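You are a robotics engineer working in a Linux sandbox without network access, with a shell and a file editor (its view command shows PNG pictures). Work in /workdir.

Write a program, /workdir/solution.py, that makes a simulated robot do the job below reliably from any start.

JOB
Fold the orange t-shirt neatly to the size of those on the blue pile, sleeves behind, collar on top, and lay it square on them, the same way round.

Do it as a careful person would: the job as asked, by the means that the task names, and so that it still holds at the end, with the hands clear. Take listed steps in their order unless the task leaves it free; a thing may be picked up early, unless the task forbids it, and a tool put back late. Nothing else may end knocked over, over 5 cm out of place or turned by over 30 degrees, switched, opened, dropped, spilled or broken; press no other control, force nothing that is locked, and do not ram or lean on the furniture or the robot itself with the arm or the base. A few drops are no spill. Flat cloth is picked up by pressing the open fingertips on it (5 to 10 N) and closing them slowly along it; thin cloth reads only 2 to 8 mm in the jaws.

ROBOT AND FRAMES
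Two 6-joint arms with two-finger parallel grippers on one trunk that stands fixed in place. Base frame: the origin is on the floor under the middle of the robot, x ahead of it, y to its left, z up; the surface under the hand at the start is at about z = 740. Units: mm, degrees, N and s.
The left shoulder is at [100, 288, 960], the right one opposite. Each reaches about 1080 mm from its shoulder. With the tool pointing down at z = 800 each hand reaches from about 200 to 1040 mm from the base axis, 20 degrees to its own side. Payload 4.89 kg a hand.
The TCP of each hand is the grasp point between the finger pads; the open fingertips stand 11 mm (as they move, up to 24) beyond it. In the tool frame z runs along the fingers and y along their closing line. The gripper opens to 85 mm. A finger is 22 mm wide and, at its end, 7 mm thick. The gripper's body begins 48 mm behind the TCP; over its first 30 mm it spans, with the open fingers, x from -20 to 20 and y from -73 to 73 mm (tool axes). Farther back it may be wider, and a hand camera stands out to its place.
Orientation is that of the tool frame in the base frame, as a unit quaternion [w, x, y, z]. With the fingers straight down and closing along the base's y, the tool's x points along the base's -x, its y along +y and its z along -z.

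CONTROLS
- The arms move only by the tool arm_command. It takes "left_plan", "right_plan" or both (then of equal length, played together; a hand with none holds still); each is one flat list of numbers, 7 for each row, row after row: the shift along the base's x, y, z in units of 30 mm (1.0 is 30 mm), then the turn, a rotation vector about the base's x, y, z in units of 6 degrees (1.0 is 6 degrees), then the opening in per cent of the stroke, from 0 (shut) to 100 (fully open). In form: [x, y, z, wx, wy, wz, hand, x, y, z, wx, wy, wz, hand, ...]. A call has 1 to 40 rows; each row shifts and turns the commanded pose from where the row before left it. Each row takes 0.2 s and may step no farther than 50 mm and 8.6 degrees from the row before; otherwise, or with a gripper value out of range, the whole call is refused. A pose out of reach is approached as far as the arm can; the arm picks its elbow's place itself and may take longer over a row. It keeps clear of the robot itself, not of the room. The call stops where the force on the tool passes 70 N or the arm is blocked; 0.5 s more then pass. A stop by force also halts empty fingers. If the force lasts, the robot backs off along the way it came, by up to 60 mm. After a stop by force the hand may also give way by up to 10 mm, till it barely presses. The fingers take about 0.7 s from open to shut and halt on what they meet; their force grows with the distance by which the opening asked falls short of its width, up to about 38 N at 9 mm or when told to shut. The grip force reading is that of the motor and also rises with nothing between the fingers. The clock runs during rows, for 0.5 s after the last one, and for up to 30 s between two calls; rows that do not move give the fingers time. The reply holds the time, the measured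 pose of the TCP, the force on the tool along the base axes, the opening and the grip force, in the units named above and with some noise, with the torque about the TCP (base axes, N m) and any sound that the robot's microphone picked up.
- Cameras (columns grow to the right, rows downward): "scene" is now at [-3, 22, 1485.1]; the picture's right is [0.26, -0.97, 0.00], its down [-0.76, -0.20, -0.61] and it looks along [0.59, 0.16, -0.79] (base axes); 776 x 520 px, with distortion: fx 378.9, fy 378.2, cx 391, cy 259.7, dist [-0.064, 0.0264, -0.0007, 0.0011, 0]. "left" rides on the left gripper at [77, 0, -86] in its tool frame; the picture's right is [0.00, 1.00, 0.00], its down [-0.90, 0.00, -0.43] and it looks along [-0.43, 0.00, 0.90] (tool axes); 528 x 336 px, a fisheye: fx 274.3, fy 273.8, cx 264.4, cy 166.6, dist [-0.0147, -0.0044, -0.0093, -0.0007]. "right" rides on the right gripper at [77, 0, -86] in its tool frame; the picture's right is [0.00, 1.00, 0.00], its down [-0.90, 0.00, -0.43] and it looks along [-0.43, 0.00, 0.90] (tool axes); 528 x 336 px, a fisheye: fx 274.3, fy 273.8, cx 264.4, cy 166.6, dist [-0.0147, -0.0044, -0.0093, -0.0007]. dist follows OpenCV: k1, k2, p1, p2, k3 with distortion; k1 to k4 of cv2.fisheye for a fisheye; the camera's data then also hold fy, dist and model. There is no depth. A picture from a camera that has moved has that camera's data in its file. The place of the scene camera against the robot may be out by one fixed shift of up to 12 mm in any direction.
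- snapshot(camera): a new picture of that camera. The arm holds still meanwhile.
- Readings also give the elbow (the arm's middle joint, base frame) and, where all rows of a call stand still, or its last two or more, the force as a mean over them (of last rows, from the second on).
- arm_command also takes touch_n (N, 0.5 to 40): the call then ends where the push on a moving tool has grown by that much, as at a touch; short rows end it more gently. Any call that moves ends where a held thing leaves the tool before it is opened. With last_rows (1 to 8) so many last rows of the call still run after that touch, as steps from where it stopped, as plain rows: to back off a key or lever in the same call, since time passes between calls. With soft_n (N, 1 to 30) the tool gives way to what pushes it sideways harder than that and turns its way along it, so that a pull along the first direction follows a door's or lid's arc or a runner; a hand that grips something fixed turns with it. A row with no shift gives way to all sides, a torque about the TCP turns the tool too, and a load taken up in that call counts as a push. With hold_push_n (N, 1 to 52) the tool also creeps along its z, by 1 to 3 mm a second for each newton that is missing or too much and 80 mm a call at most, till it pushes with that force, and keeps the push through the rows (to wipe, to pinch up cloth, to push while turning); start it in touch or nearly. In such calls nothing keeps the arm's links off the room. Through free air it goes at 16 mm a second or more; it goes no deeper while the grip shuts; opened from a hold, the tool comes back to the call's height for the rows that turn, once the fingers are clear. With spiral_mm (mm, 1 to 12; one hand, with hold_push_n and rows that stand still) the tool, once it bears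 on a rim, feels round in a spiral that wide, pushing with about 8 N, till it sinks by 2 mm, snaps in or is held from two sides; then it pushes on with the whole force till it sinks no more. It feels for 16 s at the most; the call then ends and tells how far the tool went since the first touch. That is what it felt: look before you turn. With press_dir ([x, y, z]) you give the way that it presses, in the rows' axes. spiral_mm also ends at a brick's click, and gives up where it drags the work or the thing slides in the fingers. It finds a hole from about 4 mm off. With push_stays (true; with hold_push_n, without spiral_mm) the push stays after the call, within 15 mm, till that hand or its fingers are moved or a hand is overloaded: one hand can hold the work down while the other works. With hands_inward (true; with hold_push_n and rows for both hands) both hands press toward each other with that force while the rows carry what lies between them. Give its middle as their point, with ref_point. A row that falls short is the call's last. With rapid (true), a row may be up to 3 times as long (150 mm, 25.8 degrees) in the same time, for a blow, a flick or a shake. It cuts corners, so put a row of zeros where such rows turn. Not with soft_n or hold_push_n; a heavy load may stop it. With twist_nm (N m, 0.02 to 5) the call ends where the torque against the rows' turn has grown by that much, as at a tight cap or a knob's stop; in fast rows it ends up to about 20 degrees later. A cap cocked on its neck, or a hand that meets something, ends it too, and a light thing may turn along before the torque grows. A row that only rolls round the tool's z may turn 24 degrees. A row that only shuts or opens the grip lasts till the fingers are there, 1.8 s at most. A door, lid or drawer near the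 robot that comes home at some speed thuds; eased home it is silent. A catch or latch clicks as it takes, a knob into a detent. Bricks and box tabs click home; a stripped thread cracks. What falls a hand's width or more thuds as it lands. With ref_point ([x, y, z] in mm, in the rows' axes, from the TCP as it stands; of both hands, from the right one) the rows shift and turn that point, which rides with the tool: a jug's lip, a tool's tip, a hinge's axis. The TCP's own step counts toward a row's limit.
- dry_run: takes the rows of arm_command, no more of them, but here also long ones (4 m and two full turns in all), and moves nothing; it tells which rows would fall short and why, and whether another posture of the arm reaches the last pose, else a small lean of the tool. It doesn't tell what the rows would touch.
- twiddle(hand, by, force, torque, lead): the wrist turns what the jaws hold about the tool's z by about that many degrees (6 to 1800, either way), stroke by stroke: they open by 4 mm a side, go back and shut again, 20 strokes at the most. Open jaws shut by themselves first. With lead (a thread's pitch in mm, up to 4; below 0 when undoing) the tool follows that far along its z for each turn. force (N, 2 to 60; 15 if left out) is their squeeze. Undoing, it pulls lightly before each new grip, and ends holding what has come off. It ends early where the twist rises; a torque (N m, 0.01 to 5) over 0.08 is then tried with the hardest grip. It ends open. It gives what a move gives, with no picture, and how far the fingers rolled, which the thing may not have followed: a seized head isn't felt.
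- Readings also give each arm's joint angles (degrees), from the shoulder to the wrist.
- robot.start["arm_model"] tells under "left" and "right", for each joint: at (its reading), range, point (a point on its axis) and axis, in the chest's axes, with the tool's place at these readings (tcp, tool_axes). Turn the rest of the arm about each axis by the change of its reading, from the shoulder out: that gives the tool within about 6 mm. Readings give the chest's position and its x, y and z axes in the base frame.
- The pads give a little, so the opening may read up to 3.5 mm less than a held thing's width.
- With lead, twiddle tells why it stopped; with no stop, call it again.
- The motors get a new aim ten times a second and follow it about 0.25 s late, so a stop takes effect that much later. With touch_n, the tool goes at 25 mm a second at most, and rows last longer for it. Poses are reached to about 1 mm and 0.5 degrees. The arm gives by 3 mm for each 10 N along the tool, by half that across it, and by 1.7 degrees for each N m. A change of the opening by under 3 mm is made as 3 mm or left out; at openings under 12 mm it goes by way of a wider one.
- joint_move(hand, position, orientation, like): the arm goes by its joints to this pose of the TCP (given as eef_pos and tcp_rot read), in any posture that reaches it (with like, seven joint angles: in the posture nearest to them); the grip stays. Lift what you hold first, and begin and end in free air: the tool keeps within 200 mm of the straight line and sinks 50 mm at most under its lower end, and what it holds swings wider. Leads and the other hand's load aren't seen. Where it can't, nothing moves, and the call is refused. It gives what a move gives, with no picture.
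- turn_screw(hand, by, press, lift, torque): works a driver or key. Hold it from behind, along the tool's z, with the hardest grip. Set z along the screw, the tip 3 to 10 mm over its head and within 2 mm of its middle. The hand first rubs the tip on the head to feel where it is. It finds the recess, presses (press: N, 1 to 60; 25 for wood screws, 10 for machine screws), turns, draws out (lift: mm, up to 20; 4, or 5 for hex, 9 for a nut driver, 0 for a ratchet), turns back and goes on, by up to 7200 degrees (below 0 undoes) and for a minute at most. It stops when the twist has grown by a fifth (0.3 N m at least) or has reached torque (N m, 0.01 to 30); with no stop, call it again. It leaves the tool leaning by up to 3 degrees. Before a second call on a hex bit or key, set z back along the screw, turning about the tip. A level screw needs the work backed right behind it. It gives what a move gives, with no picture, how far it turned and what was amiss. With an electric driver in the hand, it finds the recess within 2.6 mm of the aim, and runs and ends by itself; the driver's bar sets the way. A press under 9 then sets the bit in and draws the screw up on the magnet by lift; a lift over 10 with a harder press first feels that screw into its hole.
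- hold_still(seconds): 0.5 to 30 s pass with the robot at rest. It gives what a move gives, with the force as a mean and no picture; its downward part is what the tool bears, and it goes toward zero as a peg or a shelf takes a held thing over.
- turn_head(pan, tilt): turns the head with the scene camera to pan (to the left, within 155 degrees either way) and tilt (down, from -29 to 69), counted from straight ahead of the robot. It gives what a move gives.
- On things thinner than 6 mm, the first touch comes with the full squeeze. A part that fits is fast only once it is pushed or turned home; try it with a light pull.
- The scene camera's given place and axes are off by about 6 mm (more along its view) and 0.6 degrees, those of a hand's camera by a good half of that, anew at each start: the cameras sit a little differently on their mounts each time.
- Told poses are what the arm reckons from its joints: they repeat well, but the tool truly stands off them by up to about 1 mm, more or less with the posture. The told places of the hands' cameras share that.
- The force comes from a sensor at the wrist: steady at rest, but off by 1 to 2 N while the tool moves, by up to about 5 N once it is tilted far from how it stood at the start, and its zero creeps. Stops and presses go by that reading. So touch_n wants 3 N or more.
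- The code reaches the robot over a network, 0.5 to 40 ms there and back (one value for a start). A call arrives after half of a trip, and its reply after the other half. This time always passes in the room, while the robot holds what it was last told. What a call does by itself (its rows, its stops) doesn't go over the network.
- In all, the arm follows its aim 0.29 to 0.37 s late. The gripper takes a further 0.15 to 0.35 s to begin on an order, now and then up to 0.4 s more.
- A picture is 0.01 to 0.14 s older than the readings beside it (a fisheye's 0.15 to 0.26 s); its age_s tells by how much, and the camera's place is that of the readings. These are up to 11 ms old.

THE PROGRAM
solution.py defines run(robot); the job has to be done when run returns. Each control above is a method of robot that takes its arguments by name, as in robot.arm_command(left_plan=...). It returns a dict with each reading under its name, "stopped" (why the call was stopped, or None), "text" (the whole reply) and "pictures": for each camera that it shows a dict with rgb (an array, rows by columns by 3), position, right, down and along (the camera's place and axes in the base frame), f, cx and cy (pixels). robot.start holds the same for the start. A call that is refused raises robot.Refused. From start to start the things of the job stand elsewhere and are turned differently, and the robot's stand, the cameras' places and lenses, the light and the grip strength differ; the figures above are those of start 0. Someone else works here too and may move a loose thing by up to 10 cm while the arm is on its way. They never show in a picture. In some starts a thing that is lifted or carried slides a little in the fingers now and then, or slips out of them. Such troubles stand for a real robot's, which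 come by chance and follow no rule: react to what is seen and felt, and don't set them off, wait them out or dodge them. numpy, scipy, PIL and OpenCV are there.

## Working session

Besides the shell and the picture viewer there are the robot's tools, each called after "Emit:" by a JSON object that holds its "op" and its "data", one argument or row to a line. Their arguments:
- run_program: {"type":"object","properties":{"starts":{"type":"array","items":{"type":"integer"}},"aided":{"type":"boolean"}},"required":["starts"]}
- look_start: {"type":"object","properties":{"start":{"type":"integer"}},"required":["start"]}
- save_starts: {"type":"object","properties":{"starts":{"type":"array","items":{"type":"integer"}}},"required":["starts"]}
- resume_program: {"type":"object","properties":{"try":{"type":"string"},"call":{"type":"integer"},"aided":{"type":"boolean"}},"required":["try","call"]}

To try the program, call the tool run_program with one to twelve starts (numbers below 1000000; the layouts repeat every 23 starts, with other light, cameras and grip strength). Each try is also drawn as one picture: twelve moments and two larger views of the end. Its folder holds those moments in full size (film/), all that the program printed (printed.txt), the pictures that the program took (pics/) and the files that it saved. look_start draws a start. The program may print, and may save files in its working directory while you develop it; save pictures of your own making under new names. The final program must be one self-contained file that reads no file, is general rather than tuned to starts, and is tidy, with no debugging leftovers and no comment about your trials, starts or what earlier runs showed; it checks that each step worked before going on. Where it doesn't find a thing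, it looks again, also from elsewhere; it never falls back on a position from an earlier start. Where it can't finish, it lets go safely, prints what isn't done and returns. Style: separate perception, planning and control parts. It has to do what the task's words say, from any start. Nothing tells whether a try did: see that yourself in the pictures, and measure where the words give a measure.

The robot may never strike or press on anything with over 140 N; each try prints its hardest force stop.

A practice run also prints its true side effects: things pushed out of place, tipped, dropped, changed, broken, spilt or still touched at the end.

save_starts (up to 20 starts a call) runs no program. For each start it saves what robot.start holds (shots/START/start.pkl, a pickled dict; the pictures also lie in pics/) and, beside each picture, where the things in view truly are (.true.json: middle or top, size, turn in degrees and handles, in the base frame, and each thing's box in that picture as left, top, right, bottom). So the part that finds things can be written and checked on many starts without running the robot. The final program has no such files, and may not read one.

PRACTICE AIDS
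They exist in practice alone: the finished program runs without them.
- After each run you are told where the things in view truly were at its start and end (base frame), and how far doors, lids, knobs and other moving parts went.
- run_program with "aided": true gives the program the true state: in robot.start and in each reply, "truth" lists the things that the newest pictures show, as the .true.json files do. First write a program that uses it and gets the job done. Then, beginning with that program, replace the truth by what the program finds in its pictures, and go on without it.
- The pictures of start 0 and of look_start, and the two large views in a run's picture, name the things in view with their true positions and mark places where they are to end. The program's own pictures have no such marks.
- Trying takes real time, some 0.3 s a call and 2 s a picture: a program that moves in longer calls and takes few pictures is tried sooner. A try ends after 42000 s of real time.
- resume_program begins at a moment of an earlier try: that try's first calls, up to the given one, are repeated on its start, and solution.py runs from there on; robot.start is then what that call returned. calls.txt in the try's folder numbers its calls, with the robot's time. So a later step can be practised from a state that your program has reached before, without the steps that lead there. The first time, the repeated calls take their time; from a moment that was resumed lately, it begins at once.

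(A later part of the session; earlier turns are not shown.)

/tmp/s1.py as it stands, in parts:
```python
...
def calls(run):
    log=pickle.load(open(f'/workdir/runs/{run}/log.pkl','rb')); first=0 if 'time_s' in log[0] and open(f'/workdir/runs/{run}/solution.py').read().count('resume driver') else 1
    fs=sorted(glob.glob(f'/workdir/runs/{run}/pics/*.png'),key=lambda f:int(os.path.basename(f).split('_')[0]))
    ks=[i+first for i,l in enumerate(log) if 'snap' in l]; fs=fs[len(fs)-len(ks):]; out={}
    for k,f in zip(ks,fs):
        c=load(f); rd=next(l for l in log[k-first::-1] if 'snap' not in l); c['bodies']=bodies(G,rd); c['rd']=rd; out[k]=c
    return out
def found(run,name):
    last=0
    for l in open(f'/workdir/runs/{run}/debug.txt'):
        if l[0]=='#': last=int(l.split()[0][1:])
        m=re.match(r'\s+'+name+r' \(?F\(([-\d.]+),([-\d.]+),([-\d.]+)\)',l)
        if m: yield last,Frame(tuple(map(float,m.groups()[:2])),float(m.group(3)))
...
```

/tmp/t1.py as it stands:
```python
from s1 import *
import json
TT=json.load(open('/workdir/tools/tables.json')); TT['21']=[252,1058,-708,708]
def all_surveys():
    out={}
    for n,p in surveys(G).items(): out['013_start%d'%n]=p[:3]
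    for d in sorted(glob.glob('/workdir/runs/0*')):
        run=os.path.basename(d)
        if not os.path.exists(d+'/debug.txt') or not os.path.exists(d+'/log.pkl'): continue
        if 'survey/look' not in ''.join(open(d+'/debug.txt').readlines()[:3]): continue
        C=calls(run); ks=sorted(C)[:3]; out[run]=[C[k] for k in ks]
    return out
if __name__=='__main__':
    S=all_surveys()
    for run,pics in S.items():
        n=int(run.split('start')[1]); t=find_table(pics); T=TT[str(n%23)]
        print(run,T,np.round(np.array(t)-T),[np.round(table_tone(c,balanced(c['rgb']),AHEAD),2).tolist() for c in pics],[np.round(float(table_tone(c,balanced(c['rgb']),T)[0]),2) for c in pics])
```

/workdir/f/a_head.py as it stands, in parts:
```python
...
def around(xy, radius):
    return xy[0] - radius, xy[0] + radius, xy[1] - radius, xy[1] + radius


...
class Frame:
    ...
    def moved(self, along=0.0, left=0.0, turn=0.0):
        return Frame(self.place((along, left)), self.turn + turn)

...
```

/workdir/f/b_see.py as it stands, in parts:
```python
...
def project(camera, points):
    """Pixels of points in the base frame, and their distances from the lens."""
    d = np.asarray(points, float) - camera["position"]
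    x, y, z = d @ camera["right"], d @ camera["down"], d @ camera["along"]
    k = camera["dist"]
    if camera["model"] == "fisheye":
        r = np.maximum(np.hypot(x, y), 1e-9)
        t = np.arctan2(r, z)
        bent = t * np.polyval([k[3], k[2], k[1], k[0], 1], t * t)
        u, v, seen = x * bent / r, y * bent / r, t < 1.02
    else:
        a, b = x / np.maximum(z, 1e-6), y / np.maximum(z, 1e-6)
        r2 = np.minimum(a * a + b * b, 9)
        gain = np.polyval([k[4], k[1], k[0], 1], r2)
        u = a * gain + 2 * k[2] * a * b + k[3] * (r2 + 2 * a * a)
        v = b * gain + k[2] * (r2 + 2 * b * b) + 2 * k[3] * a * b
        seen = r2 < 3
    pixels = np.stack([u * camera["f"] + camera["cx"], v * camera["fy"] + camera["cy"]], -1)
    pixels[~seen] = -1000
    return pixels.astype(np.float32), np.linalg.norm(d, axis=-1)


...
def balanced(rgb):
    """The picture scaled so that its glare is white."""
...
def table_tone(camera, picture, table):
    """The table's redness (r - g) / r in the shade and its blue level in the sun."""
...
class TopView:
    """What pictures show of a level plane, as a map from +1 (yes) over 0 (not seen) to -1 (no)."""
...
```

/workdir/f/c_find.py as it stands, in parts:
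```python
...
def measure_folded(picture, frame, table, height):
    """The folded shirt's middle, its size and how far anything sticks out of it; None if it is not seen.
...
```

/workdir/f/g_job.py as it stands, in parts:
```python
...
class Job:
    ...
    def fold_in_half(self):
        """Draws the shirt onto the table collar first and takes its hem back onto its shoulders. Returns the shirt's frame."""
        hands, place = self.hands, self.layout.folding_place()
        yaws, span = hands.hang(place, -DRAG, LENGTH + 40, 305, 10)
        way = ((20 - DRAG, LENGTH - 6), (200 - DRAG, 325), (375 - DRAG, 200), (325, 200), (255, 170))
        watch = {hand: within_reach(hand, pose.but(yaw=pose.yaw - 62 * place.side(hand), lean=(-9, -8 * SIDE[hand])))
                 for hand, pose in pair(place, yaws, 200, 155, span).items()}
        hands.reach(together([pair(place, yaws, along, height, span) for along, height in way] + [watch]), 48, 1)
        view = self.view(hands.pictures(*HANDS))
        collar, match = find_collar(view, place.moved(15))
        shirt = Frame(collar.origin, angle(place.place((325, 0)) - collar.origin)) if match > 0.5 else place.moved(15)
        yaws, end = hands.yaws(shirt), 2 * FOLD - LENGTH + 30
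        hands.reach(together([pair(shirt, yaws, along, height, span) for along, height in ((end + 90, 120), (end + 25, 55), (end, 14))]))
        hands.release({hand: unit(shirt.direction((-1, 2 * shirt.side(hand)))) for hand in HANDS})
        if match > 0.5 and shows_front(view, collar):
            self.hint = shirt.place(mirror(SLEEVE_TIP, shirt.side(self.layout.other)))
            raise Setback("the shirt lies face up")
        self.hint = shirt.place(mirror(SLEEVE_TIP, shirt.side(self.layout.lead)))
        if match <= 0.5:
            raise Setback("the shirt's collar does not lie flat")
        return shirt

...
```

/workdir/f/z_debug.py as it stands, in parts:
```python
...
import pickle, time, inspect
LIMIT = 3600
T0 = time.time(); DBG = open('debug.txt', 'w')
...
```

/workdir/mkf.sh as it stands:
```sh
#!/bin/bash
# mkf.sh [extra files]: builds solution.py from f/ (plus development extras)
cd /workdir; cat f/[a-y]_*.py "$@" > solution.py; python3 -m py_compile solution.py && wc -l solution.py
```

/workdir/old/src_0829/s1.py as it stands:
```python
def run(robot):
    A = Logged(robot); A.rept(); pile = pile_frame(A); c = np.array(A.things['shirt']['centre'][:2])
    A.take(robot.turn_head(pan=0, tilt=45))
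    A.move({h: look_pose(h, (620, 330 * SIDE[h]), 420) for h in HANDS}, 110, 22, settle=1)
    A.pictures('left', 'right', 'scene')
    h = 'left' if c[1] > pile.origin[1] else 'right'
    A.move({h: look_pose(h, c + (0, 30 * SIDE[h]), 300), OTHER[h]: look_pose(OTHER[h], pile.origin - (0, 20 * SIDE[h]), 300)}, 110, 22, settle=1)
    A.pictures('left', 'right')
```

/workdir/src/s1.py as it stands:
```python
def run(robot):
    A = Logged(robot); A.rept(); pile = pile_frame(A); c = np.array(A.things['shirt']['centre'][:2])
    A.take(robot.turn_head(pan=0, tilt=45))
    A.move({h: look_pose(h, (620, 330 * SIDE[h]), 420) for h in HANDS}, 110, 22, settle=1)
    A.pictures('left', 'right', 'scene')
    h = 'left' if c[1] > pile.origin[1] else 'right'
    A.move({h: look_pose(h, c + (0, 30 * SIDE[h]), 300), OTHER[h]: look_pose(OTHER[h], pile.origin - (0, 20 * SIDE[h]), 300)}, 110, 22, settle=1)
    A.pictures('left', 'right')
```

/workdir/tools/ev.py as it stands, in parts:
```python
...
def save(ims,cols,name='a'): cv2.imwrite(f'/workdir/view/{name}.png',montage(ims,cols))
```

View /workdir/view/a.png

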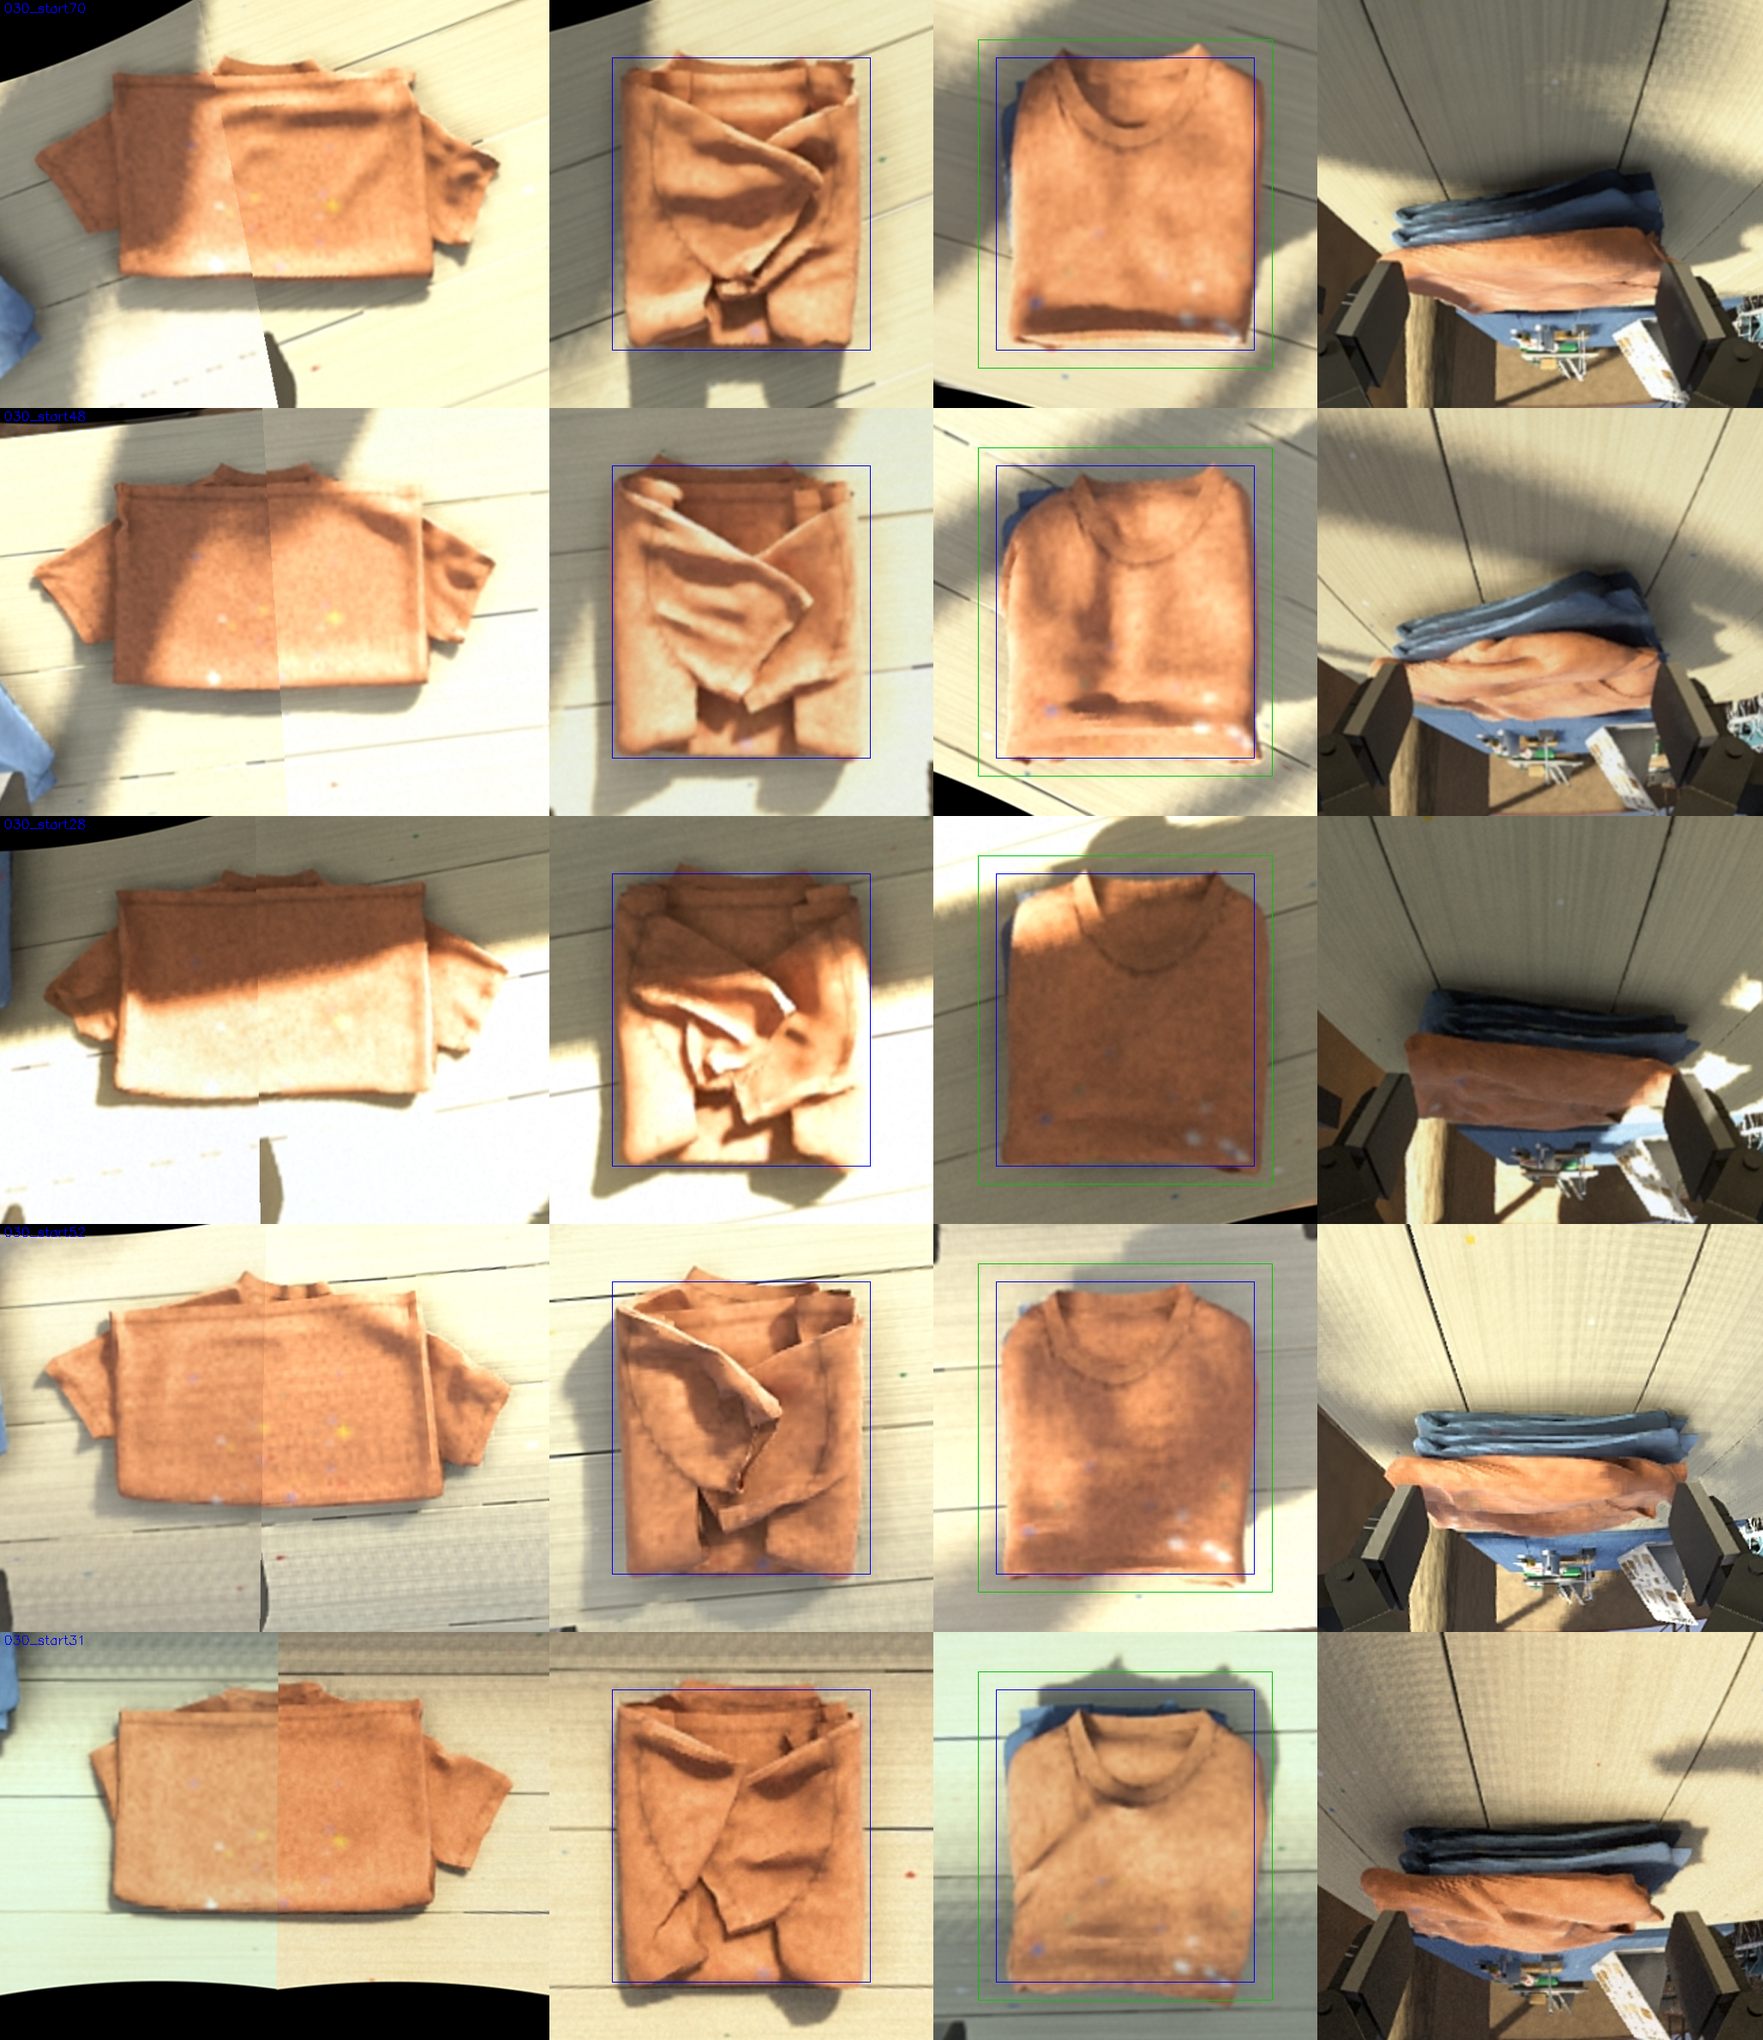

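```bash
cd /workdir; sed -i 's/2 \* FOLD - LENGTH + 30/2 * FOLD - LENGTH + 23/' f/g_job.py; sed -i 's/^LIMIT = 3600/LIMIT = 7500/' f/z_debug.py; ./mkf.sh; cat tools/mock.py | head -60; for n in 0 7 19; do EASY=1 timeout 500 python3 tools/mock.py $n 2>&1 | tail -3; done
```

```text
1305 solution.py
"""A cheap stand-in for the robot: mass-spring cloth, drawn pictures, reach and clearance checks."""
import sys,os,pickle,json,runpy,numpy as np,cv2,time
from scipy.spatial.transform import Rotation as Rot
from scipy.spatial import Delaunay
import scipy.sparse as sp
sys.path.insert(0,'/workdir/tools')
from rec import lib
from montage import montage
K=lib('p0_head','p1_see','p2_kin'); project=K['project']; Posture=K['Posture']
TABLES=json.load(open('/workdir/tools/tables.json'))
HALF=[(12,0),(10,28),(0,58),(114,260),(197,216),(195,171),(470,170),(470,0)]
POLY=np.array(HALF+[(a,-b) for a,b in HALF[-2:0:-1]],np.float32)
def mesh(h=30):
    pts=[]
    for a,b in zip(POLY,np.roll(POLY,-1,0)):
        n=max(1,round(np.linalg.norm(b-a)/h)); pts+=[a+(b-a)*i/n for i in range(n)]
    for i,x in enumerate(np.arange(20,470,h*.87)):
        for y in np.arange(-9,10)*h+(i%2)*h/2:
            if cv2.pointPolygonTest(POLY,(float(x),float(y)),True)>h*.55: pts.append((x,y))
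    pts=np.array(pts,float); T=Delaunay(pts).simplices
    T=np.array([t for t in T if cv2.pointPolygonTest(POLY,tuple(map(float,pts[t].mean(0))),True)>1])
    E=np.unique(np.sort(np.vstack([T[:,[0,1]],T[:,[1,2]],T[:,[0,2]]]),1),axis=0)
    return pts,T,E
REST,TRI,EDG=mesh(); L0=np.linalg.norm(REST[EDG[:,0]]-REST[EDG[:,1]],axis=1); N=len(REST)
D=sp.csr_matrix((np.r_[np.ones(len(EDG)),-np.ones(len(EDG))],(np.r_[np.arange(len(EDG)),np.arange(len(EDG))],EDG.T.ravel())),shape=(len(EDG),N)); DT=D.T.tocsr()
def node(p): return int(np.argmin(np.linalg.norm(REST-p,axis=1)))
class Mock:
    class Refused(Exception): pass
    def __init__(s,n,slips=(),errors=1.):
        s.rng=np.random.default_rng(n); s.lay=n%23; s.slips=list(slips); s.issues=[]; s.film=[]; s.calls=0; s.awake=0; s.pics=0
        st=pickle.load(open(f'/workdir/shots/{s.lay}/start.pkl','rb')); T=json.load(open(f'/workdir/shots/{s.lay}/pics/000_scene.true.json'))['things']
        s.table=TABLES[str(s.lay)]; s.pile=max((t for t in T if 'folded' in t['name']),key=lambda t:t['centre'][2]); s.pf=s.pf0=K['Frame'](s.pile['centre'],s.pile['yaw']-90)
        sh=[t for t in T if 'orange' in t['name']][0]; c=np.array(sh['centre'][:2]); f=K['Frame'](c,K['angle'](np.array(sh['own_corners'][3][:2])-c)-90)
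        q=(REST-(200,0))*.36; q[:,1]+=22*np.exp(-np.linalg.norm(REST-(114,260),axis=1)/60); q[:,0]*=.8
        s.x=np.column_stack([f.place(q),np.full(N,742.)+s.rng.uniform(0,3,N)]); s.v=np.zeros((N,3)); s.asleep=True
        s.cams={k:{a:b for a,b in c.items() if a!='rgb'} for k,c in st['pictures'].items()}
        s.err={k:(s.rng.normal(0,3*errors,3),Rot.from_rotvec(s.rng.normal(0,.3*errors,3),degrees=True)) for k in s.cams}
        s.p={h:np.array(st[h+'_eef_pos']) for h in K['HANDS']}; s.R={h:Rot.from_quat([*st[h+'_tcp_rot'][1:],st[h+'_tcp_rot'][0]]) for h in s.p}
        s.g={h:85. for h in s.p}; s.held={h:None for h in s.p}; s.t=0.; s.rays={}; s.base={k:v for k,v in st.items() if k!='pictures'}
        s.head=st.get('head pan, tilt',[0,45]); s.start=s.reply(); s.start['pictures']={k:s.picture(k) for k in s.cams}
    def tip(s,h): return s.p[h]+23*s.R[h].apply([0,0,1])
    def floor(s,xy):
        t=s.table; z=np.where((xy[:,0]>t[0])&(xy[:,0]<t[1])&(xy[:,1]>t[2])&(xy[:,1]<t[3]),742.,0.)
        l=s.pf.local(xy); return np.where((abs(l[:,0])<116)&(abs(l[:,1])<102),783.,z)
    def sim(s,secs,paths):
        if s.asleep and not any(v is not None for v in s.held.values()): return
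        s.asleep=False; s.awake+=secs; n=int(secs/.0025); dt=secs/n
        for i in range(n):
            if i%4==0: fl=s.floor(s.x); fl=np.where(s.x[:,2]<fl-45,0,fl)
            s.v[:,2]-=9810*dt; s.v*=1-3*dt; y=s.x+s.v*dt
            for it in range(2):
                d=s.D@y; l=np.sqrt((d*d).sum(1))+1e-9; e=(l-s.L0)/l; y-=.22*(s.DT@(d*np.where(e>0,e,e*s.soft)[:,None]))
                for h,hd in s.held.items():
                    if hd is not None: a,b=paths.get(h,(s.tip(h),)*2) if h in paths else (s.tips[h],)*2; y[hd]=a+(b-a)*(i+1)/n
            if s.sheet: y+=np.outer((s.sheet[1]-y@s.sheet[0])*.05,s.sheet[0])
            pen=fl-y[:,2]; c=pen>0; mv=y[c,:2]-s.x[c,:2]; m=np.linalg.norm(mv,axis=1)+1e-9
            y[c,:2]-=mv*np.minimum(1,.7*np.minimum(pen[c],1)/m)[:,None]; y[c,2]+=np.minimum(pen[c],1.)
            s.v=(y-s.x)/dt; s.x=y
        s.soft=max(s.soft,.02) if s.x[:,2].max()>1000 else s.soft
        if not any(v is not None for v in s.held.values()) and np.percentile(np.abs(s.v),99)<12: s.asleep=True; s.v[:]=0
The shirt measures 244 by 215 mm and lies within 0 mm of the pile's edges.
END 0 t124 awake87 pics28 along -119.0 73.0 across -101.0 159.0 neck [-61.  35.] issues 0 pile moved [0. 0.]
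The shirt measures 244 by 215 mm and lies within 0 mm of the pile's edges.
END 7 t133 awake89 pics29 along -181.0 116.0 across -107.0 111.0 neck [ 77. -37.] issues 0 pile moved [ 8. -0.]
The shirt measures 244 by 215 mm and lies within 0 mm of the pile's edges.
END 19 t141 awake94 pics29 along -178.0 76.0 across -133.0 90.0 neck [-140.  -98.] issues 0 pile moved [-0.  2.]
```

```bash
cd /tmp; cat > u3.py <<'E'
from t1 import *
for d in sorted(glob.glob('/workdir/runs/02[7-9]*')+glob.glob('/workdir/runs/03*')):
    run=os.path.basename(d)
    if not os.path.exists(d+'/debug.txt'): continue
    L=open(d+'/debug.txt').read().split('\n'); n=int(run.split('start')[1]); T=tuple(TT[str(n%23)]); C=None
    for i,l in enumerate(L):
        if 'measure_folded' not in l: continue
        C=C or calls(run); k=int(L[max(k for k in range(i) if L[k][:1]=='#')].split()[0][1:])+1
        final='inspect' in L[max(k for k in range(i) if L[k][:1]=='#')]
        if final:
            f=[f for kk,f in found(run,'measure_pile') if kk<k][-1]; h=49
        else:
            f=[f for kk,f in found(run,'find_halved') if kk<k][-1].moved(122); h=12
        r=measure_folded(C[k],f,T,h)
        print(run,k,'final' if final else 'pack ',r[0].origin.round(),r[1].round(),round(r[2],1),'| was',l.strip()[15:])
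E
python3 u3.py
```

```text
027_start43 75 pack  [577.   7.] [238. 205.] 10.8 | was (F(577,7,-179.7),[237.7,206.1],10.8)
027_start43 101 final [520. 423.] [236. 223.] 9.7 | was (F(520,423,19.3),[235.9,222.7],9.83)
027_start59 76 pack  [693.  75.] [247. 217.] 25.0 | was (F(693,75,-5.9),[246.8,216.6],25.1)
027_start59 107 final [ 686. -334.] [244. 235.] 8.9 | was (F(685,-334,175.1),[244.0,234.9],8.79)
028_start33 71 pack  [ 575. -304.] [235. 215.] 10.1 | was (F(575,-304,-174.9),[236.2,215.0],8.4)
028_start33 97 final [748. 143.] [239. 215.] 7.5 | was (F(748,142,27.1),[239.2,215.0],7.53)
028_start44 75 pack  [ 574. -131.] [248. 210.] 7.7 | was (F(575,-130,-173.0),[244.3,205.9],7.41)
028_start44 101 final [723. 251.] [240. 222.] 9.2 | was (F(723,252,8.0),[240.4,222.3],9.7)
028_start46 72 pack  [622. 302.] [247. 223.] 12.9 | was (F(623,300,-21.3),[245.0,218.6],11)
028_start46 98 final [ 485. -131.] [235. 213.] 13.7 | was (F(485,-131,204.1),[234.0,213.0],10)
028_start49 83 pack  [569. 338.] [243. 201.] 11.0 | was (F(569,337,-15.2),[243.1,200.5],11)
028_start49 109 final [643. -89.] [231. 210.] 6.5 | was (F(643,-89,197.9),[230.4,210.4],6.57)
029_start37 68 pack  [690. 102.] [244. 210.] 10.3 | was (F(691,102,-4.4),[243.8,209.7],9.89)
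029_start37 94 final [ 576. -328.] [244. 204.] 8.2 | was (F(576,-328,195.4),[244.6,204.1],8.49)
029_start38 148 pack  [686.  13.] [241. 209.] 7.2 | was (F(686,13,-3.2),[240.9,208.6],7.36)
029_start38 174 final [ 501. -473.] [236. 224.] 11.1 | was (F(501,-474,172.2),[236.4,222.6],11.2)
029_start39 69 pack  [682. 163.] [243. 207.] 3.9 | was (F(682,163,-8.8),[242.5,205.8],3.35)
029_start39 95 final [ 581. -249.] [240. 212.] 4.5 | was (F(581,-249,150.1),[240.6,211.0],4.6)
029_start41 260 pack  [586. -53.] [242. 232.] 14.2 | was (F(587,-53,177.0),[241.8,231.8],14.2)
029_start41 286 final [683. 354.] [240. 230.] 8.4 | was (F(683,354,355.7),[239.7,230.4],8.65)
029_start45 79 pack  [738. 134.] [234. 193.] 9.1 | was (F(738,134,-2.1),[233.2,193.4],9.6)
029_start45 105 final [ 700. -234.] [238. 219.] 11.3 | was (F(701,-234,159.8),[236.4,219.0],11.3)
029_start53 76 pack  [563. -24.] [235. 211.] 6.7 | was (F(563,-24,-179.0),[234.4,211.0],6.96)
029_start53 102 final [726. 309.] [237. 212.] 8.6 | was (F(727,309,361.7),[236.9,211.9],8.79)
030_start28 70 pack  [714. 130.] [241. 212.] 9.5 | was (F(714,130,-10.2),[241.4,210.6],9.21)
030_start28 96 final [ 556. -249.] [243. 218.] 7.5 | was (F(556,-248,163.5),[241.9,217.5],7.79)
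030_start31 74 pack  [598. -64.] [252. 207.] 6.2 | was (F(598,-65,-180.0),[252.2,208.8],6.2)
030_start31 100 final [710. 328.] [235. 212.] 10.7 | was (F(710,328,358.7),[234.8,211.6],10.5)
030_start32 123 pack  [700.  77.] [240. 218.] 6.8 | was (F(700,77,-5.8),[239.7,217.4],7.51)
030_start32 149 final [ 711. -334.] [238. 223.] 8.4 | was (F(712,-334,177.9),[234.8,223.0],8.02)
030_start35 67 pack  [646. 217.] [247. 219.] 8.3 | was (F(646,217,-10.3),[247.2,218.8],6.87)
030_start35 93 final [ 516. -201.] [238. 214.] 8.1 | was (F(516,-201,193.2),[237.4,214.6],9.46)
030_start40 69 pack  [732. 156.] [241. 208.] 8.1 | was (F(732,156,-12.1),[241.4,208.0],7.8)
030_start40 100 final [ 600. -242.] [233. 211.] 7.7 | was (F(600,-242,167.9),[232.3,211.3],8.07)
030_start41 118 pack  [563. -38.] [242. 205.] 9.7 | was (F(563,-37,181.7),[241.2,203.6],9.59)
030_start41 144 final [821. 207.] [239. 215.] 5.9 | was (F(820,207,359.6),[238.0,215.0],5.88)
030_start48 76 pack  [699.  65.] [240. 218.] 10.4 | was (F(699,65,-6.4),[240.2,217.8],10.3)
030_start48 102 final [ 808. -335.] [238. 210.] 11.6 | was (F(808,-335,206.3),[238.5,209.7],12)
030_start52 71 pack  [705.  75.] [244. 201.] 12.7 | was (F(705,75,-4.6),[244.4,201.1],12.7)
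030_start52 97 final [ 638. -333.] [242. 210.] 8.6 | was (F(638,-333,176.5),[241.9,210.2],8.63)
030_start57 105 pack  [699. -22.] [242. 214.] 11.9 | was (F(698,-22,2.1),[242.2,213.9],10.2)
030_start57 131 final [ 658. -394.] [237. 227.] 4.9 | was (F(658,-394,179.3),[236.7,227.0],4.94)
030_start70 68 pack  [666. 284.] [239. 197.] 7.8 | was (F(666,284,-20.9),[239.1,196.9],6.88)
030_start70 94 final [ 665. -151.] [242. 209.] 9.2 | was (F(665,-151,197.0),[241.6,209.0],9.47)
```

```bash
cd /workdir; ./mkf.sh f/z_debug.py
```

```text
1378 solution.py
```

Emit:
{"op": "run_program", "data": {
  "starts": [73,42,118,122,123,125,128,129,130,133,135,136],
  "aided": true
}}

```text
start 73: the program ran to its end; ended at 180 s after 115 calls; force stops 0; side effects: none; picture: runs/031_start73/film.png
truly, at the start (base frame, mm): orange t-shirt middle [778.0, -47.0, 770.0], its own corners (two of the hem, then the upper outer ends) [[699.0, -37.0, 742.0], [771.0, -77.0, 745.0], [777.0, -134.0, 741.0], [712.0, 34.0, 741.0]], the middle of its top edge [880.0, -59.0, 749.0], 18% lying open; folded t-shirt middle [853.0, -417.0, 771.0], turned -111.0 degrees; folded t-shirt middle [848.0, -421.0, 750.0], turned -114.0 degrees
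truly, at the end (base frame, mm): orange t-shirt middle [825.0, -395.0, 793.0], its own corners (two of the hem, then the upper outer ends) [[968.0, -382.0, 789.0], [913.0, -478.0, 783.0], [801.0, -451.0, 787.0], [857.0, -339.0, 782.0]], the middle of its top edge [938.0, -449.0, 789.0], 29% lying open; folded t-shirt middle [836.0, -396.0, 771.0], turned -113.0 degrees
#103 The shirt measures 244 by 226 mm and lies within 6 mm of the pile's edges.

start 42: the program ran to its end; ended at 169 s after 108 calls; force stops 0; side effects: none; picture: runs/031_start42/film.png
truly, at the start (base frame, mm): orange t-shirt middle [843.0, 155.0, 770.0], its own corners (two of the hem, then the upper outer ends) [[777.0, 201.0, 742.0], [822.0, 132.0, 745.0], [801.0, 79.0, 741.0], [822.0, 258.0, 741.0]], the middle of its top edge [926.0, 97.0, 749.0], 18% lying open; folded t-shirt middle [838.0, -280.0, 771.0], turned -89.0 degrees; folded t-shirt middle [836.0, -289.0, 750.0], turned -92.0 degrees
truly, at the end (base frame, mm): orange t-shirt middle [817.0, -276.0, 793.0], its own corners (two of the hem, then the upper outer ends) [[935.0, -217.0, 790.0], [912.0, -326.0, 791.0], [834.0, -350.0, 782.0], [805.0, -293.0, 783.0]], the middle of its top edge [949.0, -264.0, 787.0], 28% lying open
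#100 The shirt measures 237 by 207 mm and lies within 6 mm of the pile's edges.

start 118: the program ran to its end; ended at 186 s after 128 calls; force stops 0; side effects: none; picture: runs/031_start118/film.png
truly, at the start (base frame, mm): orange t-shirt middle [596.0, 301.0, 770.0], its own corners (two of the hem, then the upper outer ends) [[522.0, 333.0, 742.0], [581.0, 274.0, 745.0], [572.0, 218.0, 741.0], [554.0, 397.0, 741.0]], the middle of its top edge [691.0, 263.0, 749.0], 18% lying open; folded t-shirt middle [650.0, -67.0, 771.0], turned -72.0 degrees; folded t-shirt middle [652.0, -69.0, 750.0], turned -74.0 degrees
truly, at the end (base frame, mm): orange t-shirt middle [646.0, -79.0, 793.0], its own corners (two of the hem, then the upper outer ends) [[748.0, -2.0, 789.0], [773.0, -113.0, 783.0], [681.0, -65.0, 782.0], [646.0, -62.0, 782.0]], the middle of its top edge [762.0, -53.0, 797.0], 29% lying open
#28 Setback: the shirt did not open out.
#124 The shirt measures 241 by 231 mm and lies within 13 mm of the pile's edges.

start 122: the program ran to its end; ended at 137 s after 99 calls; force stops 0; side effects: none; picture: runs/031_start122/film.png
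truly, at the start (base frame, mm): orange t-shirt middle [820.0, -34.0, 770.0], its own corners (two of the hem, then the upper outer ends) [[899.0, -47.0, 742.0], [828.0, -4.0, 745.0], [823.0, 53.0, 741.0], [883.0, -117.0, 741.0]], the middle of its top edge [719.0, -19.0, 749.0], 18% lying open; folded t-shirt middle [719.0, 352.0, 771.0], turned 89.0 degrees; folded t-shirt middle [722.0, 362.0, 750.0], turned 86.0 degrees
truly, at the end (base frame, mm): orange t-shirt middle [721.0, 348.0, 793.0], its own corners (two of the hem, then the upper outer ends) [[605.0, 304.0, 783.0], [611.0, 375.0, 783.0], [670.0, 372.0, 785.0], [697.0, 368.0, 790.0]], the middle of its top edge [596.0, 352.0, 795.0], 27% lying open; folded t-shirt middle [719.0, 352.0, 771.0], turned 89.0 degrees; folded t-shirt middle [722.0, 362.0, 750.0], turned 86.0 degrees
#95 The shirt measures 246 by 213 mm and lies within 10 mm of the pile's edges.

start 123: the program ran to its end; ended at 116 s after 113 calls; force stops 0; side effects: none; picture: runs/031_start123/film.png
truly, at the start (base frame, mm): orange t-shirt middle [794.0, -61.0, 770.0], its own corners (two of the hem, then the upper outer ends) [[875.0, -66.0, 742.0], [800.0, -31.0, 745.0], [789.0, 25.0, 741.0], [866.0, -138.0, 741.0]], the middle of its top edge [693.0, -57.0, 749.0], 18% lying open; folded t-shirt middle [787.0, 313.0, 771.0], turned 89.0 degrees
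truly, at the end (base frame, mm): orange t-shirt middle [794.0, -61.0, 770.0], its own corners (two of the hem, then the upper outer ends) [[875.0, -66.0, 742.0], [800.0, -31.0, 745.0], [789.0, 25.0, 741.0], [866.0, -138.0, 741.0]], the middle of its top edge [693.0, -57.0, 749.0], 18% lying open; folded t-shirt middle [787.0, 313.0, 771.0], turned 89.0 degrees; folded t-shirt middle [790.0, 322.0, 750.0], turned 87.0 degrees
#11 Setback: the cloth's tip is not where it was.
#21 Setback: the cloth's tip is not where it was.
#31 Setback: the cloth's tip is not where it was.
#41 Setback: the cloth's tip is not where it was.
#51 Setback: the cloth's tip is not where it was.
#61 Setback: the cloth's tip is not where it was.
#71 Setback: the cloth's tip is not where it was.
#81 Setback: the cloth's tip is not where it was.
#101 Setback: the cloth's tip is not where it was.
#111 Setback: the cloth's tip is not where it was.
#112 Not done: the shirt does not lie folded on the pile.

start 125: the program ran to its end; ended at 387 s after 239 calls; force stops 0; side effects: none; picture: runs/031_start125/film.png
truly, at the start (base frame, mm): orange t-shirt middle [762.0, -169.0, 770.0], its own corners (two of the hem, then the upper outer ends) [[835.0, -201.0, 742.0], [777.0, -142.0, 745.0], [787.0, -86.0, 741.0], [802.0, -266.0, 741.0]], the middle of its top edge [668.0, -129.0, 749.0], 18% lying open; folded t-shirt middle [744.0, 139.0, 771.0], turned 118.0 degrees; folded t-shirt middle [742.0, 147.0, 750.0], turned 116.0 degrees
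truly, at the end (base frame, mm): orange t-shirt middle [542.0, -301.0, 746.0], its own corners (two of the hem, then the upper outer ends) [[781.0, -127.0, 742.0], [769.0, -468.0, 744.0], [426.0, -564.0, 749.0], [411.0, -32.0, 743.0]], the middle of its top edge [514.0, -300.0, 742.0], 76% lying open
#28 Setback: the shirt did not open out.
#79 Setback: the shirt lies face up.
#105 Setback: the shirt did not open out.
#130 Setback: the shirt did not open out.
#163 Setback: the cloth slipped out of the left hand.
#192 Setback: the shirt's hem does not lie flat.
#201 Setback: the cloth's tip is not where it was.
#239 Setback: the shirt's hem does not lie flat.
#239 cut

start 128: the program ran to its end; ended at 226 s after 150 calls; force stops 0; side effects: none; picture: runs/031_start128/film.png
truly, at the start (base frame, mm): orange t-shirt middle [591.0, -59.0, 770.0], its own corners (two of the hem, then the upper outer ends) [[513.0, -41.0, 742.0], [581.0, -88.0, 745.0], [582.0, -145.0, 741.0], [533.0, 28.0, 741.0]], the middle of its top edge [691.0, -80.0, 749.0], 18% lying open; folded t-shirt middle [720.0, -325.0, 771.0], turned -92.0 degrees; folded t-shirt middle [718.0, -336.0, 750.0], turned -94.0 degrees
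truly, at the end (base frame, mm): orange t-shirt middle [718.0, -328.0, 793.0], its own corners (two of the hem, then the upper outer ends) [[835.0, -315.0, 789.0], [822.0, -403.0, 792.0], [726.0, -385.0, 782.0], [746.0, -291.0, 786.0]], the middle of its top edge [843.0, -347.0, 790.0], 29% lying open; folded t-shirt middle [720.0, -325.0, 771.0], turned -92.0 degrees; folded t-shirt middle [718.0, -336.0, 750.0], turned -94.0 degrees
#17 Setback: the shirt hung doubled.
#33 Setback: the cloth's tip is not where it was.
#49 Setback: the shirt did not open out.
#146 The shirt measures 248 by 223 mm and lies within 8 mm of the pile's edges.

start 129: the program ran to its end; ended at 142 s after 100 calls; force stops 0; side effects: none; picture: runs/031_start129/film.png
truly, at the start (base frame, mm): orange t-shirt middle [565.0, 37.0, 770.0], its own corners (two of the hem, then the upper outer ends) [[489.0, 61.0, 742.0], [553.0, 9.0, 745.0], [549.0, -48.0, 741.0], [515.0, 129.0, 741.0]], the middle of its top edge [663.0, 7.0, 749.0], 18% lying open; folded t-shirt middle [588.0, -324.0, 771.0], turned -72.0 degrees; folded t-shirt middle [590.0, -326.0, 750.0], turned -75.0 degrees
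truly, at the end (base frame, mm): orange t-shirt middle [569.0, -327.0, 793.0], its own corners (two of the hem, then the upper outer ends) [[644.0, -237.0, 784.0], [680.0, -331.0, 783.0], [600.0, -402.0, 783.0], [560.0, -300.0, 782.0]], the middle of its top edge [690.0, -296.0, 789.0], 27% lying open; folded t-shirt middle [588.0, -324.0, 771.0], turned -72.0 degrees; folded t-shirt middle [590.0, -326.0, 750.0], turned -75.0 degrees
#96 The shirt measures 228 by 217 mm and lies within 15 mm of the pile's edges.

start 130: the program ran to its end; ended at 158 s after 105 calls; force stops 0; side effects: none; picture: runs/031_start130/film.png
truly, at the start (base frame, mm): orange t-shirt middle [472.0, -108.0, 770.0], its own corners (two of the hem, then the upper outer ends) [[391.0, -103.0, 742.0], [466.0, -138.0, 745.0], [476.0, -194.0, 741.0], [400.0, -31.0, 741.0]], the middle of its top edge [573.0, -113.0, 749.0], 18% lying open; folded t-shirt middle [522.0, -469.0, 771.0], turned -96.0 degrees; folded t-shirt middle [519.0, -482.0, 750.0], turned -98.0 degrees
truly, at the end (base frame, mm): orange t-shirt middle [504.0, -474.0, 793.0], its own corners (two of the hem, then the upper outer ends) [[633.0, -446.0, 789.0], [619.0, -490.0, 783.0], [478.0, -555.0, 786.0], [485.0, -398.0, 785.0]], the middle of its top edge [628.0, -489.0, 792.0], 27% lying open; folded t-shirt middle [522.0, -469.0, 771.0], turned -96.0 degrees; folded t-shirt middle [519.0, -482.0, 750.0], turned -98.0 degrees
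#101 The shirt measures 239 by 209 mm and lies within 6 mm of the pile's edges.

start 133: the program ran to its end; ended at 194 s after 139 calls; force stops 0; side effects: none; picture: runs/031_start133/film.png
truly, at the start (base frame, mm): orange t-shirt middle [814.0, 19.0, 770.0], its own corners (two of the hem, then the upper outer ends) [[892.0, 2.0, 742.0], [824.0, 48.0, 745.0], [822.0, 105.0, 741.0], [873.0, -68.0, 741.0]], the middle of its top edge [714.0, 39.0, 749.0], 18% lying open; folded t-shirt middle [815.0, 338.0, 771.0], turned 85.0 degrees; folded t-shirt middle [818.0, 350.0, 750.0], turned 83.0 degrees
truly, at the end (base frame, mm): orange t-shirt middle [822.0, 336.0, 793.0], its own corners (two of the hem, then the upper outer ends) [[715.0, 297.0, 783.0], [704.0, 391.0, 783.0], [799.0, 386.0, 783.0], [846.0, 318.0, 788.0]], the middle of its top edge [696.0, 336.0, 790.0], 28% lying open; folded t-shirt middle [808.0, 333.0, 771.0], turned 88.0 degrees
#11 Setback: the cloth's tip is not where it was.
#21 Setback: the cloth's tip is not where it was.
#31 Setback: the cloth's tip is not where it was.
#131 The shirt measures 238 by 218 mm and lies within 8 mm of the pile's edges.

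start 135: the program ran to its end; ended at 168 s after 111 calls; force stops 0; side effects: none; picture: runs/031_start135/film.png
truly, at the start (base frame, mm): orange t-shirt middle [757.0, 75.0, 770.0], its own corners (two of the hem, then the upper outer ends) [[830.0, 42.0, 742.0], [772.0, 102.0, 745.0], [783.0, 158.0, 741.0], [796.0, -22.0, 741.0]], the middle of its top edge [663.0, 116.0, 749.0], 18% lying open; folded t-shirt middle [699.0, 477.0, 771.0], turned 107.0 degrees; folded t-shirt middle [697.0, 479.0, 750.0], turned 104.0 degrees
truly, at the end (base frame, mm): orange t-shirt middle [697.0, 480.0, 793.0], its own corners (two of the hem, then the upper outer ends) [[603.0, 421.0, 783.0], [565.0, 515.0, 781.0], [643.0, 556.0, 782.0], [677.0, 451.0, 782.0]], the middle of its top edge [579.0, 445.0, 790.0], 29% lying open; folded t-shirt middle [693.0, 473.0, 771.0], turned 107.0 degrees; folded t-shirt middle [682.0, 475.0, 750.0], turned 105.0 degrees
#103 The shirt measures 243 by 223 mm and lies within 6 mm of the pile's edges.

start 136: the program ran to its end; ended at 360 s after 247 calls; force stops 0; side effects: none; picture: runs/031_start136/film.png
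truly, at the start (base frame, mm): orange t-shirt middle [808.0, 14.0, 770.0], its own corners (two of the hem, then the upper outer ends) [[888.0, 5.0, 742.0], [815.0, 44.0, 745.0], [808.0, 101.0, 741.0], [876.0, -66.0, 741.0]], the middle of its top edge [707.0, 24.0, 749.0], 18% lying open; folded t-shirt middle [842.0, 268.0, 771.0], turned 97.0 degrees; folded t-shirt middle [840.0, 271.0, 750.0], turned 94.0 degrees
truly, at the end (base frame, mm): orange t-shirt middle [855.0, 275.0, 793.0], its own corners (two of the hem, then the upper outer ends) [[758.0, 208.0, 786.0], [762.0, 324.0, 783.0], [838.0, 291.0, 782.0], [832.0, 305.0, 787.0]], the middle of its top edge [734.0, 246.0, 788.0], 27% lying open
#103 The shirt measures 238 by 245 mm and lies within 24 mm of the pile's edges.
#106 Setback: the shirt does not lie square on the pile.
#145 Setback: the shirt did not open out.
#239 The shirt measures 231 by 224 mm and lies within 16 mm of the pile's edges.
```

```bash
cd /workdir; head -30 runs/031_start123/debug.txt | cut -c1-220; echo; head -14 runs/031_start133/debug.txt | cut -c1-220; cd /tmp; cat > u4.py <<'E'
from t1 import *
ims=[]
for spec in sys.argv[1:]:
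    run,ks=spec.split(','); C=calls(run); n=int(run.split('start')[1]); T=tuple(TT[str(n%23)])
    for k in map(int,ks.split('+')):
        c=C[k]; h=c['position'][2]-740; B=around(c['position'][:2]+c['along'][:2]*h*0.9,0.8*h); v=TopView([c],B,T,cell=h/210)
        im=np.clip(v.layers[0][0],0,255)[...,::-1].astype(np.uint8).copy()
        cv2.drawContours(im,cv2.findContours((v.map>0.1).astype(np.uint8),cv2.RETR_LIST,cv2.CHAIN_APPROX_NONE)[0],-1,(0,200,0),1)
        raw=c['rgb'][...,::-1].copy(); cv2.putText(raw,run+' #%d %s'%(k,np.round(table_tone(c,balanced(c['rgb']),T),2)),(4,14),0,.5,(255,0,0)); ims.append(np.hstack([raw,cv2.resize(im,(336,336))]))
save(ims,2)
E
python3 -c "
from t1 import *
for r in ('031_start123','031_start133','031_start128','031_start125'): print(r,sorted(calls(r))[:40])"
```

```text
#1 survey/turn_head t1.3 W3  | [547,124,1069] y0 l0 F[0.0,0.1,0.2] w85.0 | [704,-340,995] y0 l0 F[0.0,-0.1,0.0] w85.0
#2 survey/look t3.0 W7  | [655,330,1156] y-0 l13 F[1.4,-0.1,-1.0] w85.0 | [656,-329,1156] y-0 l13 F[0.0,0.4,-0.9] w85.0
      truth [[875,-66,742],[800,-31,745],[789,25,741],[866,-138,741]] neck [693.0, -57.0, 749.0] top 828.0
      find_table (198,998,-752,658)
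      find_pile [775.9,313.5]
#6 measure_pile/look t4.8 W16  | [801,315,1039] y-0 l11 F[0.2,0.1,-1.0] w85.0 | [655,-330,1157] y-0 l13 F[0.3,0.5,-0.7] w85.0
      seam_depth 0.0621
      seam_depth -0.0157
      measure_pile F(787,319,-2.0)
#8 take_corner t6.4 W22  | [520,450,1060] y-0 l0 F[1.3,-0.2,-1.0] w85.0 | [796,-122,1046] y0 l6 F[0.1,-0.5,-1.1] w85.0
#10 take_corner/pinch t8.9 W30  | [520,450,1060] y-0 l0 F[0.8,0.1,-0.4] w85.0 | [961,-699,824] y-18 l9 F[1.2,0.5,-0.7] w39.9
>>> Setback: the cloth's tip is not where it was.
#12 recover/release t11.0 W36  | [520,450,1060] y-0 l0 F[1.0,0.8,-0.6] w85.0 | [951,-696,933] y-18 l15 F[0.0,0.6,-0.1] w24.1
#13 survey/turn_head t12.0 W39  | [520,450,1060] y-0 l0 F[0.9,1.3,-0.8] w85.0 | [951,-696,934] y-18 l15 F[0.4,0.8,0.6] w24.1
#14 survey/look t13.8 W43  | [655,330,1156] y0 l13 F[0.6,-0.4,-0.7] w85.0 | [655,-330,1156] y-0 l13 F[0.4,0.5,-1.3] w85.0
      find_pile [773.9,314.2]
#18 take_corner t15.6 W52  | [520,450,1060] y0 l0 F[0.3,0.8,-0.3] w85.0 | [794,-87,1048] y0 l6 F[1.0,1.0,-1.1] w85.0
#20 take_corner/pinch t18.3 W60  | [520,450,1060] y0 l0 F[0.8,0.4,-0.5] w85.0 | [967,-688,825] y-56 l12 F[0.3,1.0,0.2] w39.5
>>> Setback: the cloth's tip is not where it was.
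#22 recover/release t20.5 W67  | [520,450,1060] y0 l0 F[0.5,0.7,-0.7] w85.0 | [956,-685,936] y-56 l18 F[0.5,1.6,0.1] w23.4
#23 survey/turn_head t21.5 W70  | [520,450,1060] y0 l0 F[0.3,0.4,-0.6] w85.0 | [956,-685,935] y-56 l18 F[0.3,1.3,0.0] w23.4
#24 survey/look t23.4 W75  | [655,331,1157] y0 l13 F[1.2,0.6,-1.1] w85.0 | [655,-329,1157] y-0 l13 F[0.8,0.5,-1.3] w85.0
      find_pile [776.7,318.4]
#28 take_corner t25.4 W84  | [520,450,1060] y-0 l0 F[-0.1,0.8,0.0] w85.0 | [794,-91,1048] y-0 l6 F[0.4,0.1,-0.7] w85.0
#30 take_corner/pinch t27.9 W92  | [520,450,1060] y-0 l0 F[1.4,0.2,-0.1] w85.0 | [969,-694,826] y-58 l12 F[0.4,0.9,-0.2] w39.5
>>> Setback: the cloth's tip is not where it was.
#32 recover/release t30.1 W98  | [520,450,1060] y-0 l0 F[0.9,1.2,-0.3] w85.0 | [958,-691,936] y-58 l18 F[0.6,0.8,1.0] w23.4
#33 survey/turn_head t31.2 W102  | [520,450,1060] y-0 l0 F[1.1,1.2,-0.1] w85.0 | [958,-691,936] y-58 l18 F[0.3,0.6,0.7] w23.4
#34 survey/look t33.0 W106  | [656,330,1155] y0 l13 F[1.2,0.2,-0.1] w85.0 | [655,-331,1156] y0 l13 F[0.4,0.7,-1.2] w85.0
      find_pile [774.2,315.8]

#1 survey/turn_head t1.3 W3  | [649,282,1011] y0 l0 F[-0.1,-0.1,0.2] w85.1 | [699,-287,1004] y-0 l0 F[0.6,-0.4,-0.1] w85.1
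#2 survey/look t2.7 W6  | [655,330,1156] y-0 l13 F[-1.1,0.8,0.6] w85.1 | [655,-330,1156] y0 l13 F[-0.1,-0.1,0.8] w85.1
      truth [[892,2,742],[824,48,745],[822,105,741],[873,-68,741]] neck [714.0, 39.0, 749.0] top 828.0
      find_table (202,1e+03,-658,742)
      find_pile [808.3,323.2]
#6 measure_pile/look t4.4 W16  | [812,327,1042] y-0 l7 F[-0.9,0.5,0.9] w85.1 | [655,-330,1157] y0 l13 F[0.4,0.3,1.0] w85.1
      seam_depth -0.01
      seam_depth 0.0617
      measure_pile F(817,333,354.8)
#8 take_corner t6.2 W22  | [519,450,1060] y-0 l0 F[0.4,-0.3,0.3] w85.1 | [792,-31,1055] y0 l9 F[0.5,-0.2,-0.4] w85.1
#10 take_corner/pinch t8.2 W29  | [520,450,1060] y-0 l0 F[-0.3,-0.3,-0.2] w85.1 | [760,-272,823] y66 l0 F[-0.1,-0.6,0.8] w40.5
>>> Setback: the cloth's tip is not where it was.
#12 recover/release t10.4 W37  | [520,450,1060] y-0 l0 F[-0.4,-0.3,0.0] w85.1 | [749,-273,933] y66 l0 F[0.2,-1.2,-0.7] w24.3
#13 survey/turn_head t11.4 W39  | [520,450,1060] y-0 l0 F[-0.2,-0.1,-0.1] w85.1 | [748,-273,932] y66 l0 F[0.2,-0.9,-1.0] w24.3
031_start123 [3, 4, 5, 7, 9, 11, 15, 16, 17, 19, 21, 25, 26, 27, 29, 31, 35, 36, 37, 39, 41, 45, 46, 47, 49, 51, 55, 56, 57, 59, 61, 65, 66, 67, 69, 71, 75, 76, 77, 79]
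031_start133 [3, 4, 5, 7, 9, 11, 15, 16, 17, 19, 21, 25, 26, 27, 29, 31, 35, 36, 37, 39, 41, 46, 48, 56, 58, 68, 69, 71, 72, 79, 80, 84, 85, 87, 88, 97, 103, 105, 106, 108]
031_start128 [3, 4, 5, 7, 9, 11, 16, 20, 21, 22, 24, 26, 31, 33, 37, 39, 48, 52, 53, 54, 56, 58, 63, 65, 75, 78, 79, 88, 89, 91, 92, 100, 101, 105, 106, 108, 109, 118, 120, 121]
031_start125 [3, 4, 5, 7, 9, 11, 16, 18, 27, 31, 32, 33, 35, 37, 42, 44, 53, 56, 57, 66, 67, 69, 70, 76, 77, 82, 83, 84, 86, 88, 93, 95, 104, 108, 109, 110, 112, 114, 119, 121]
```

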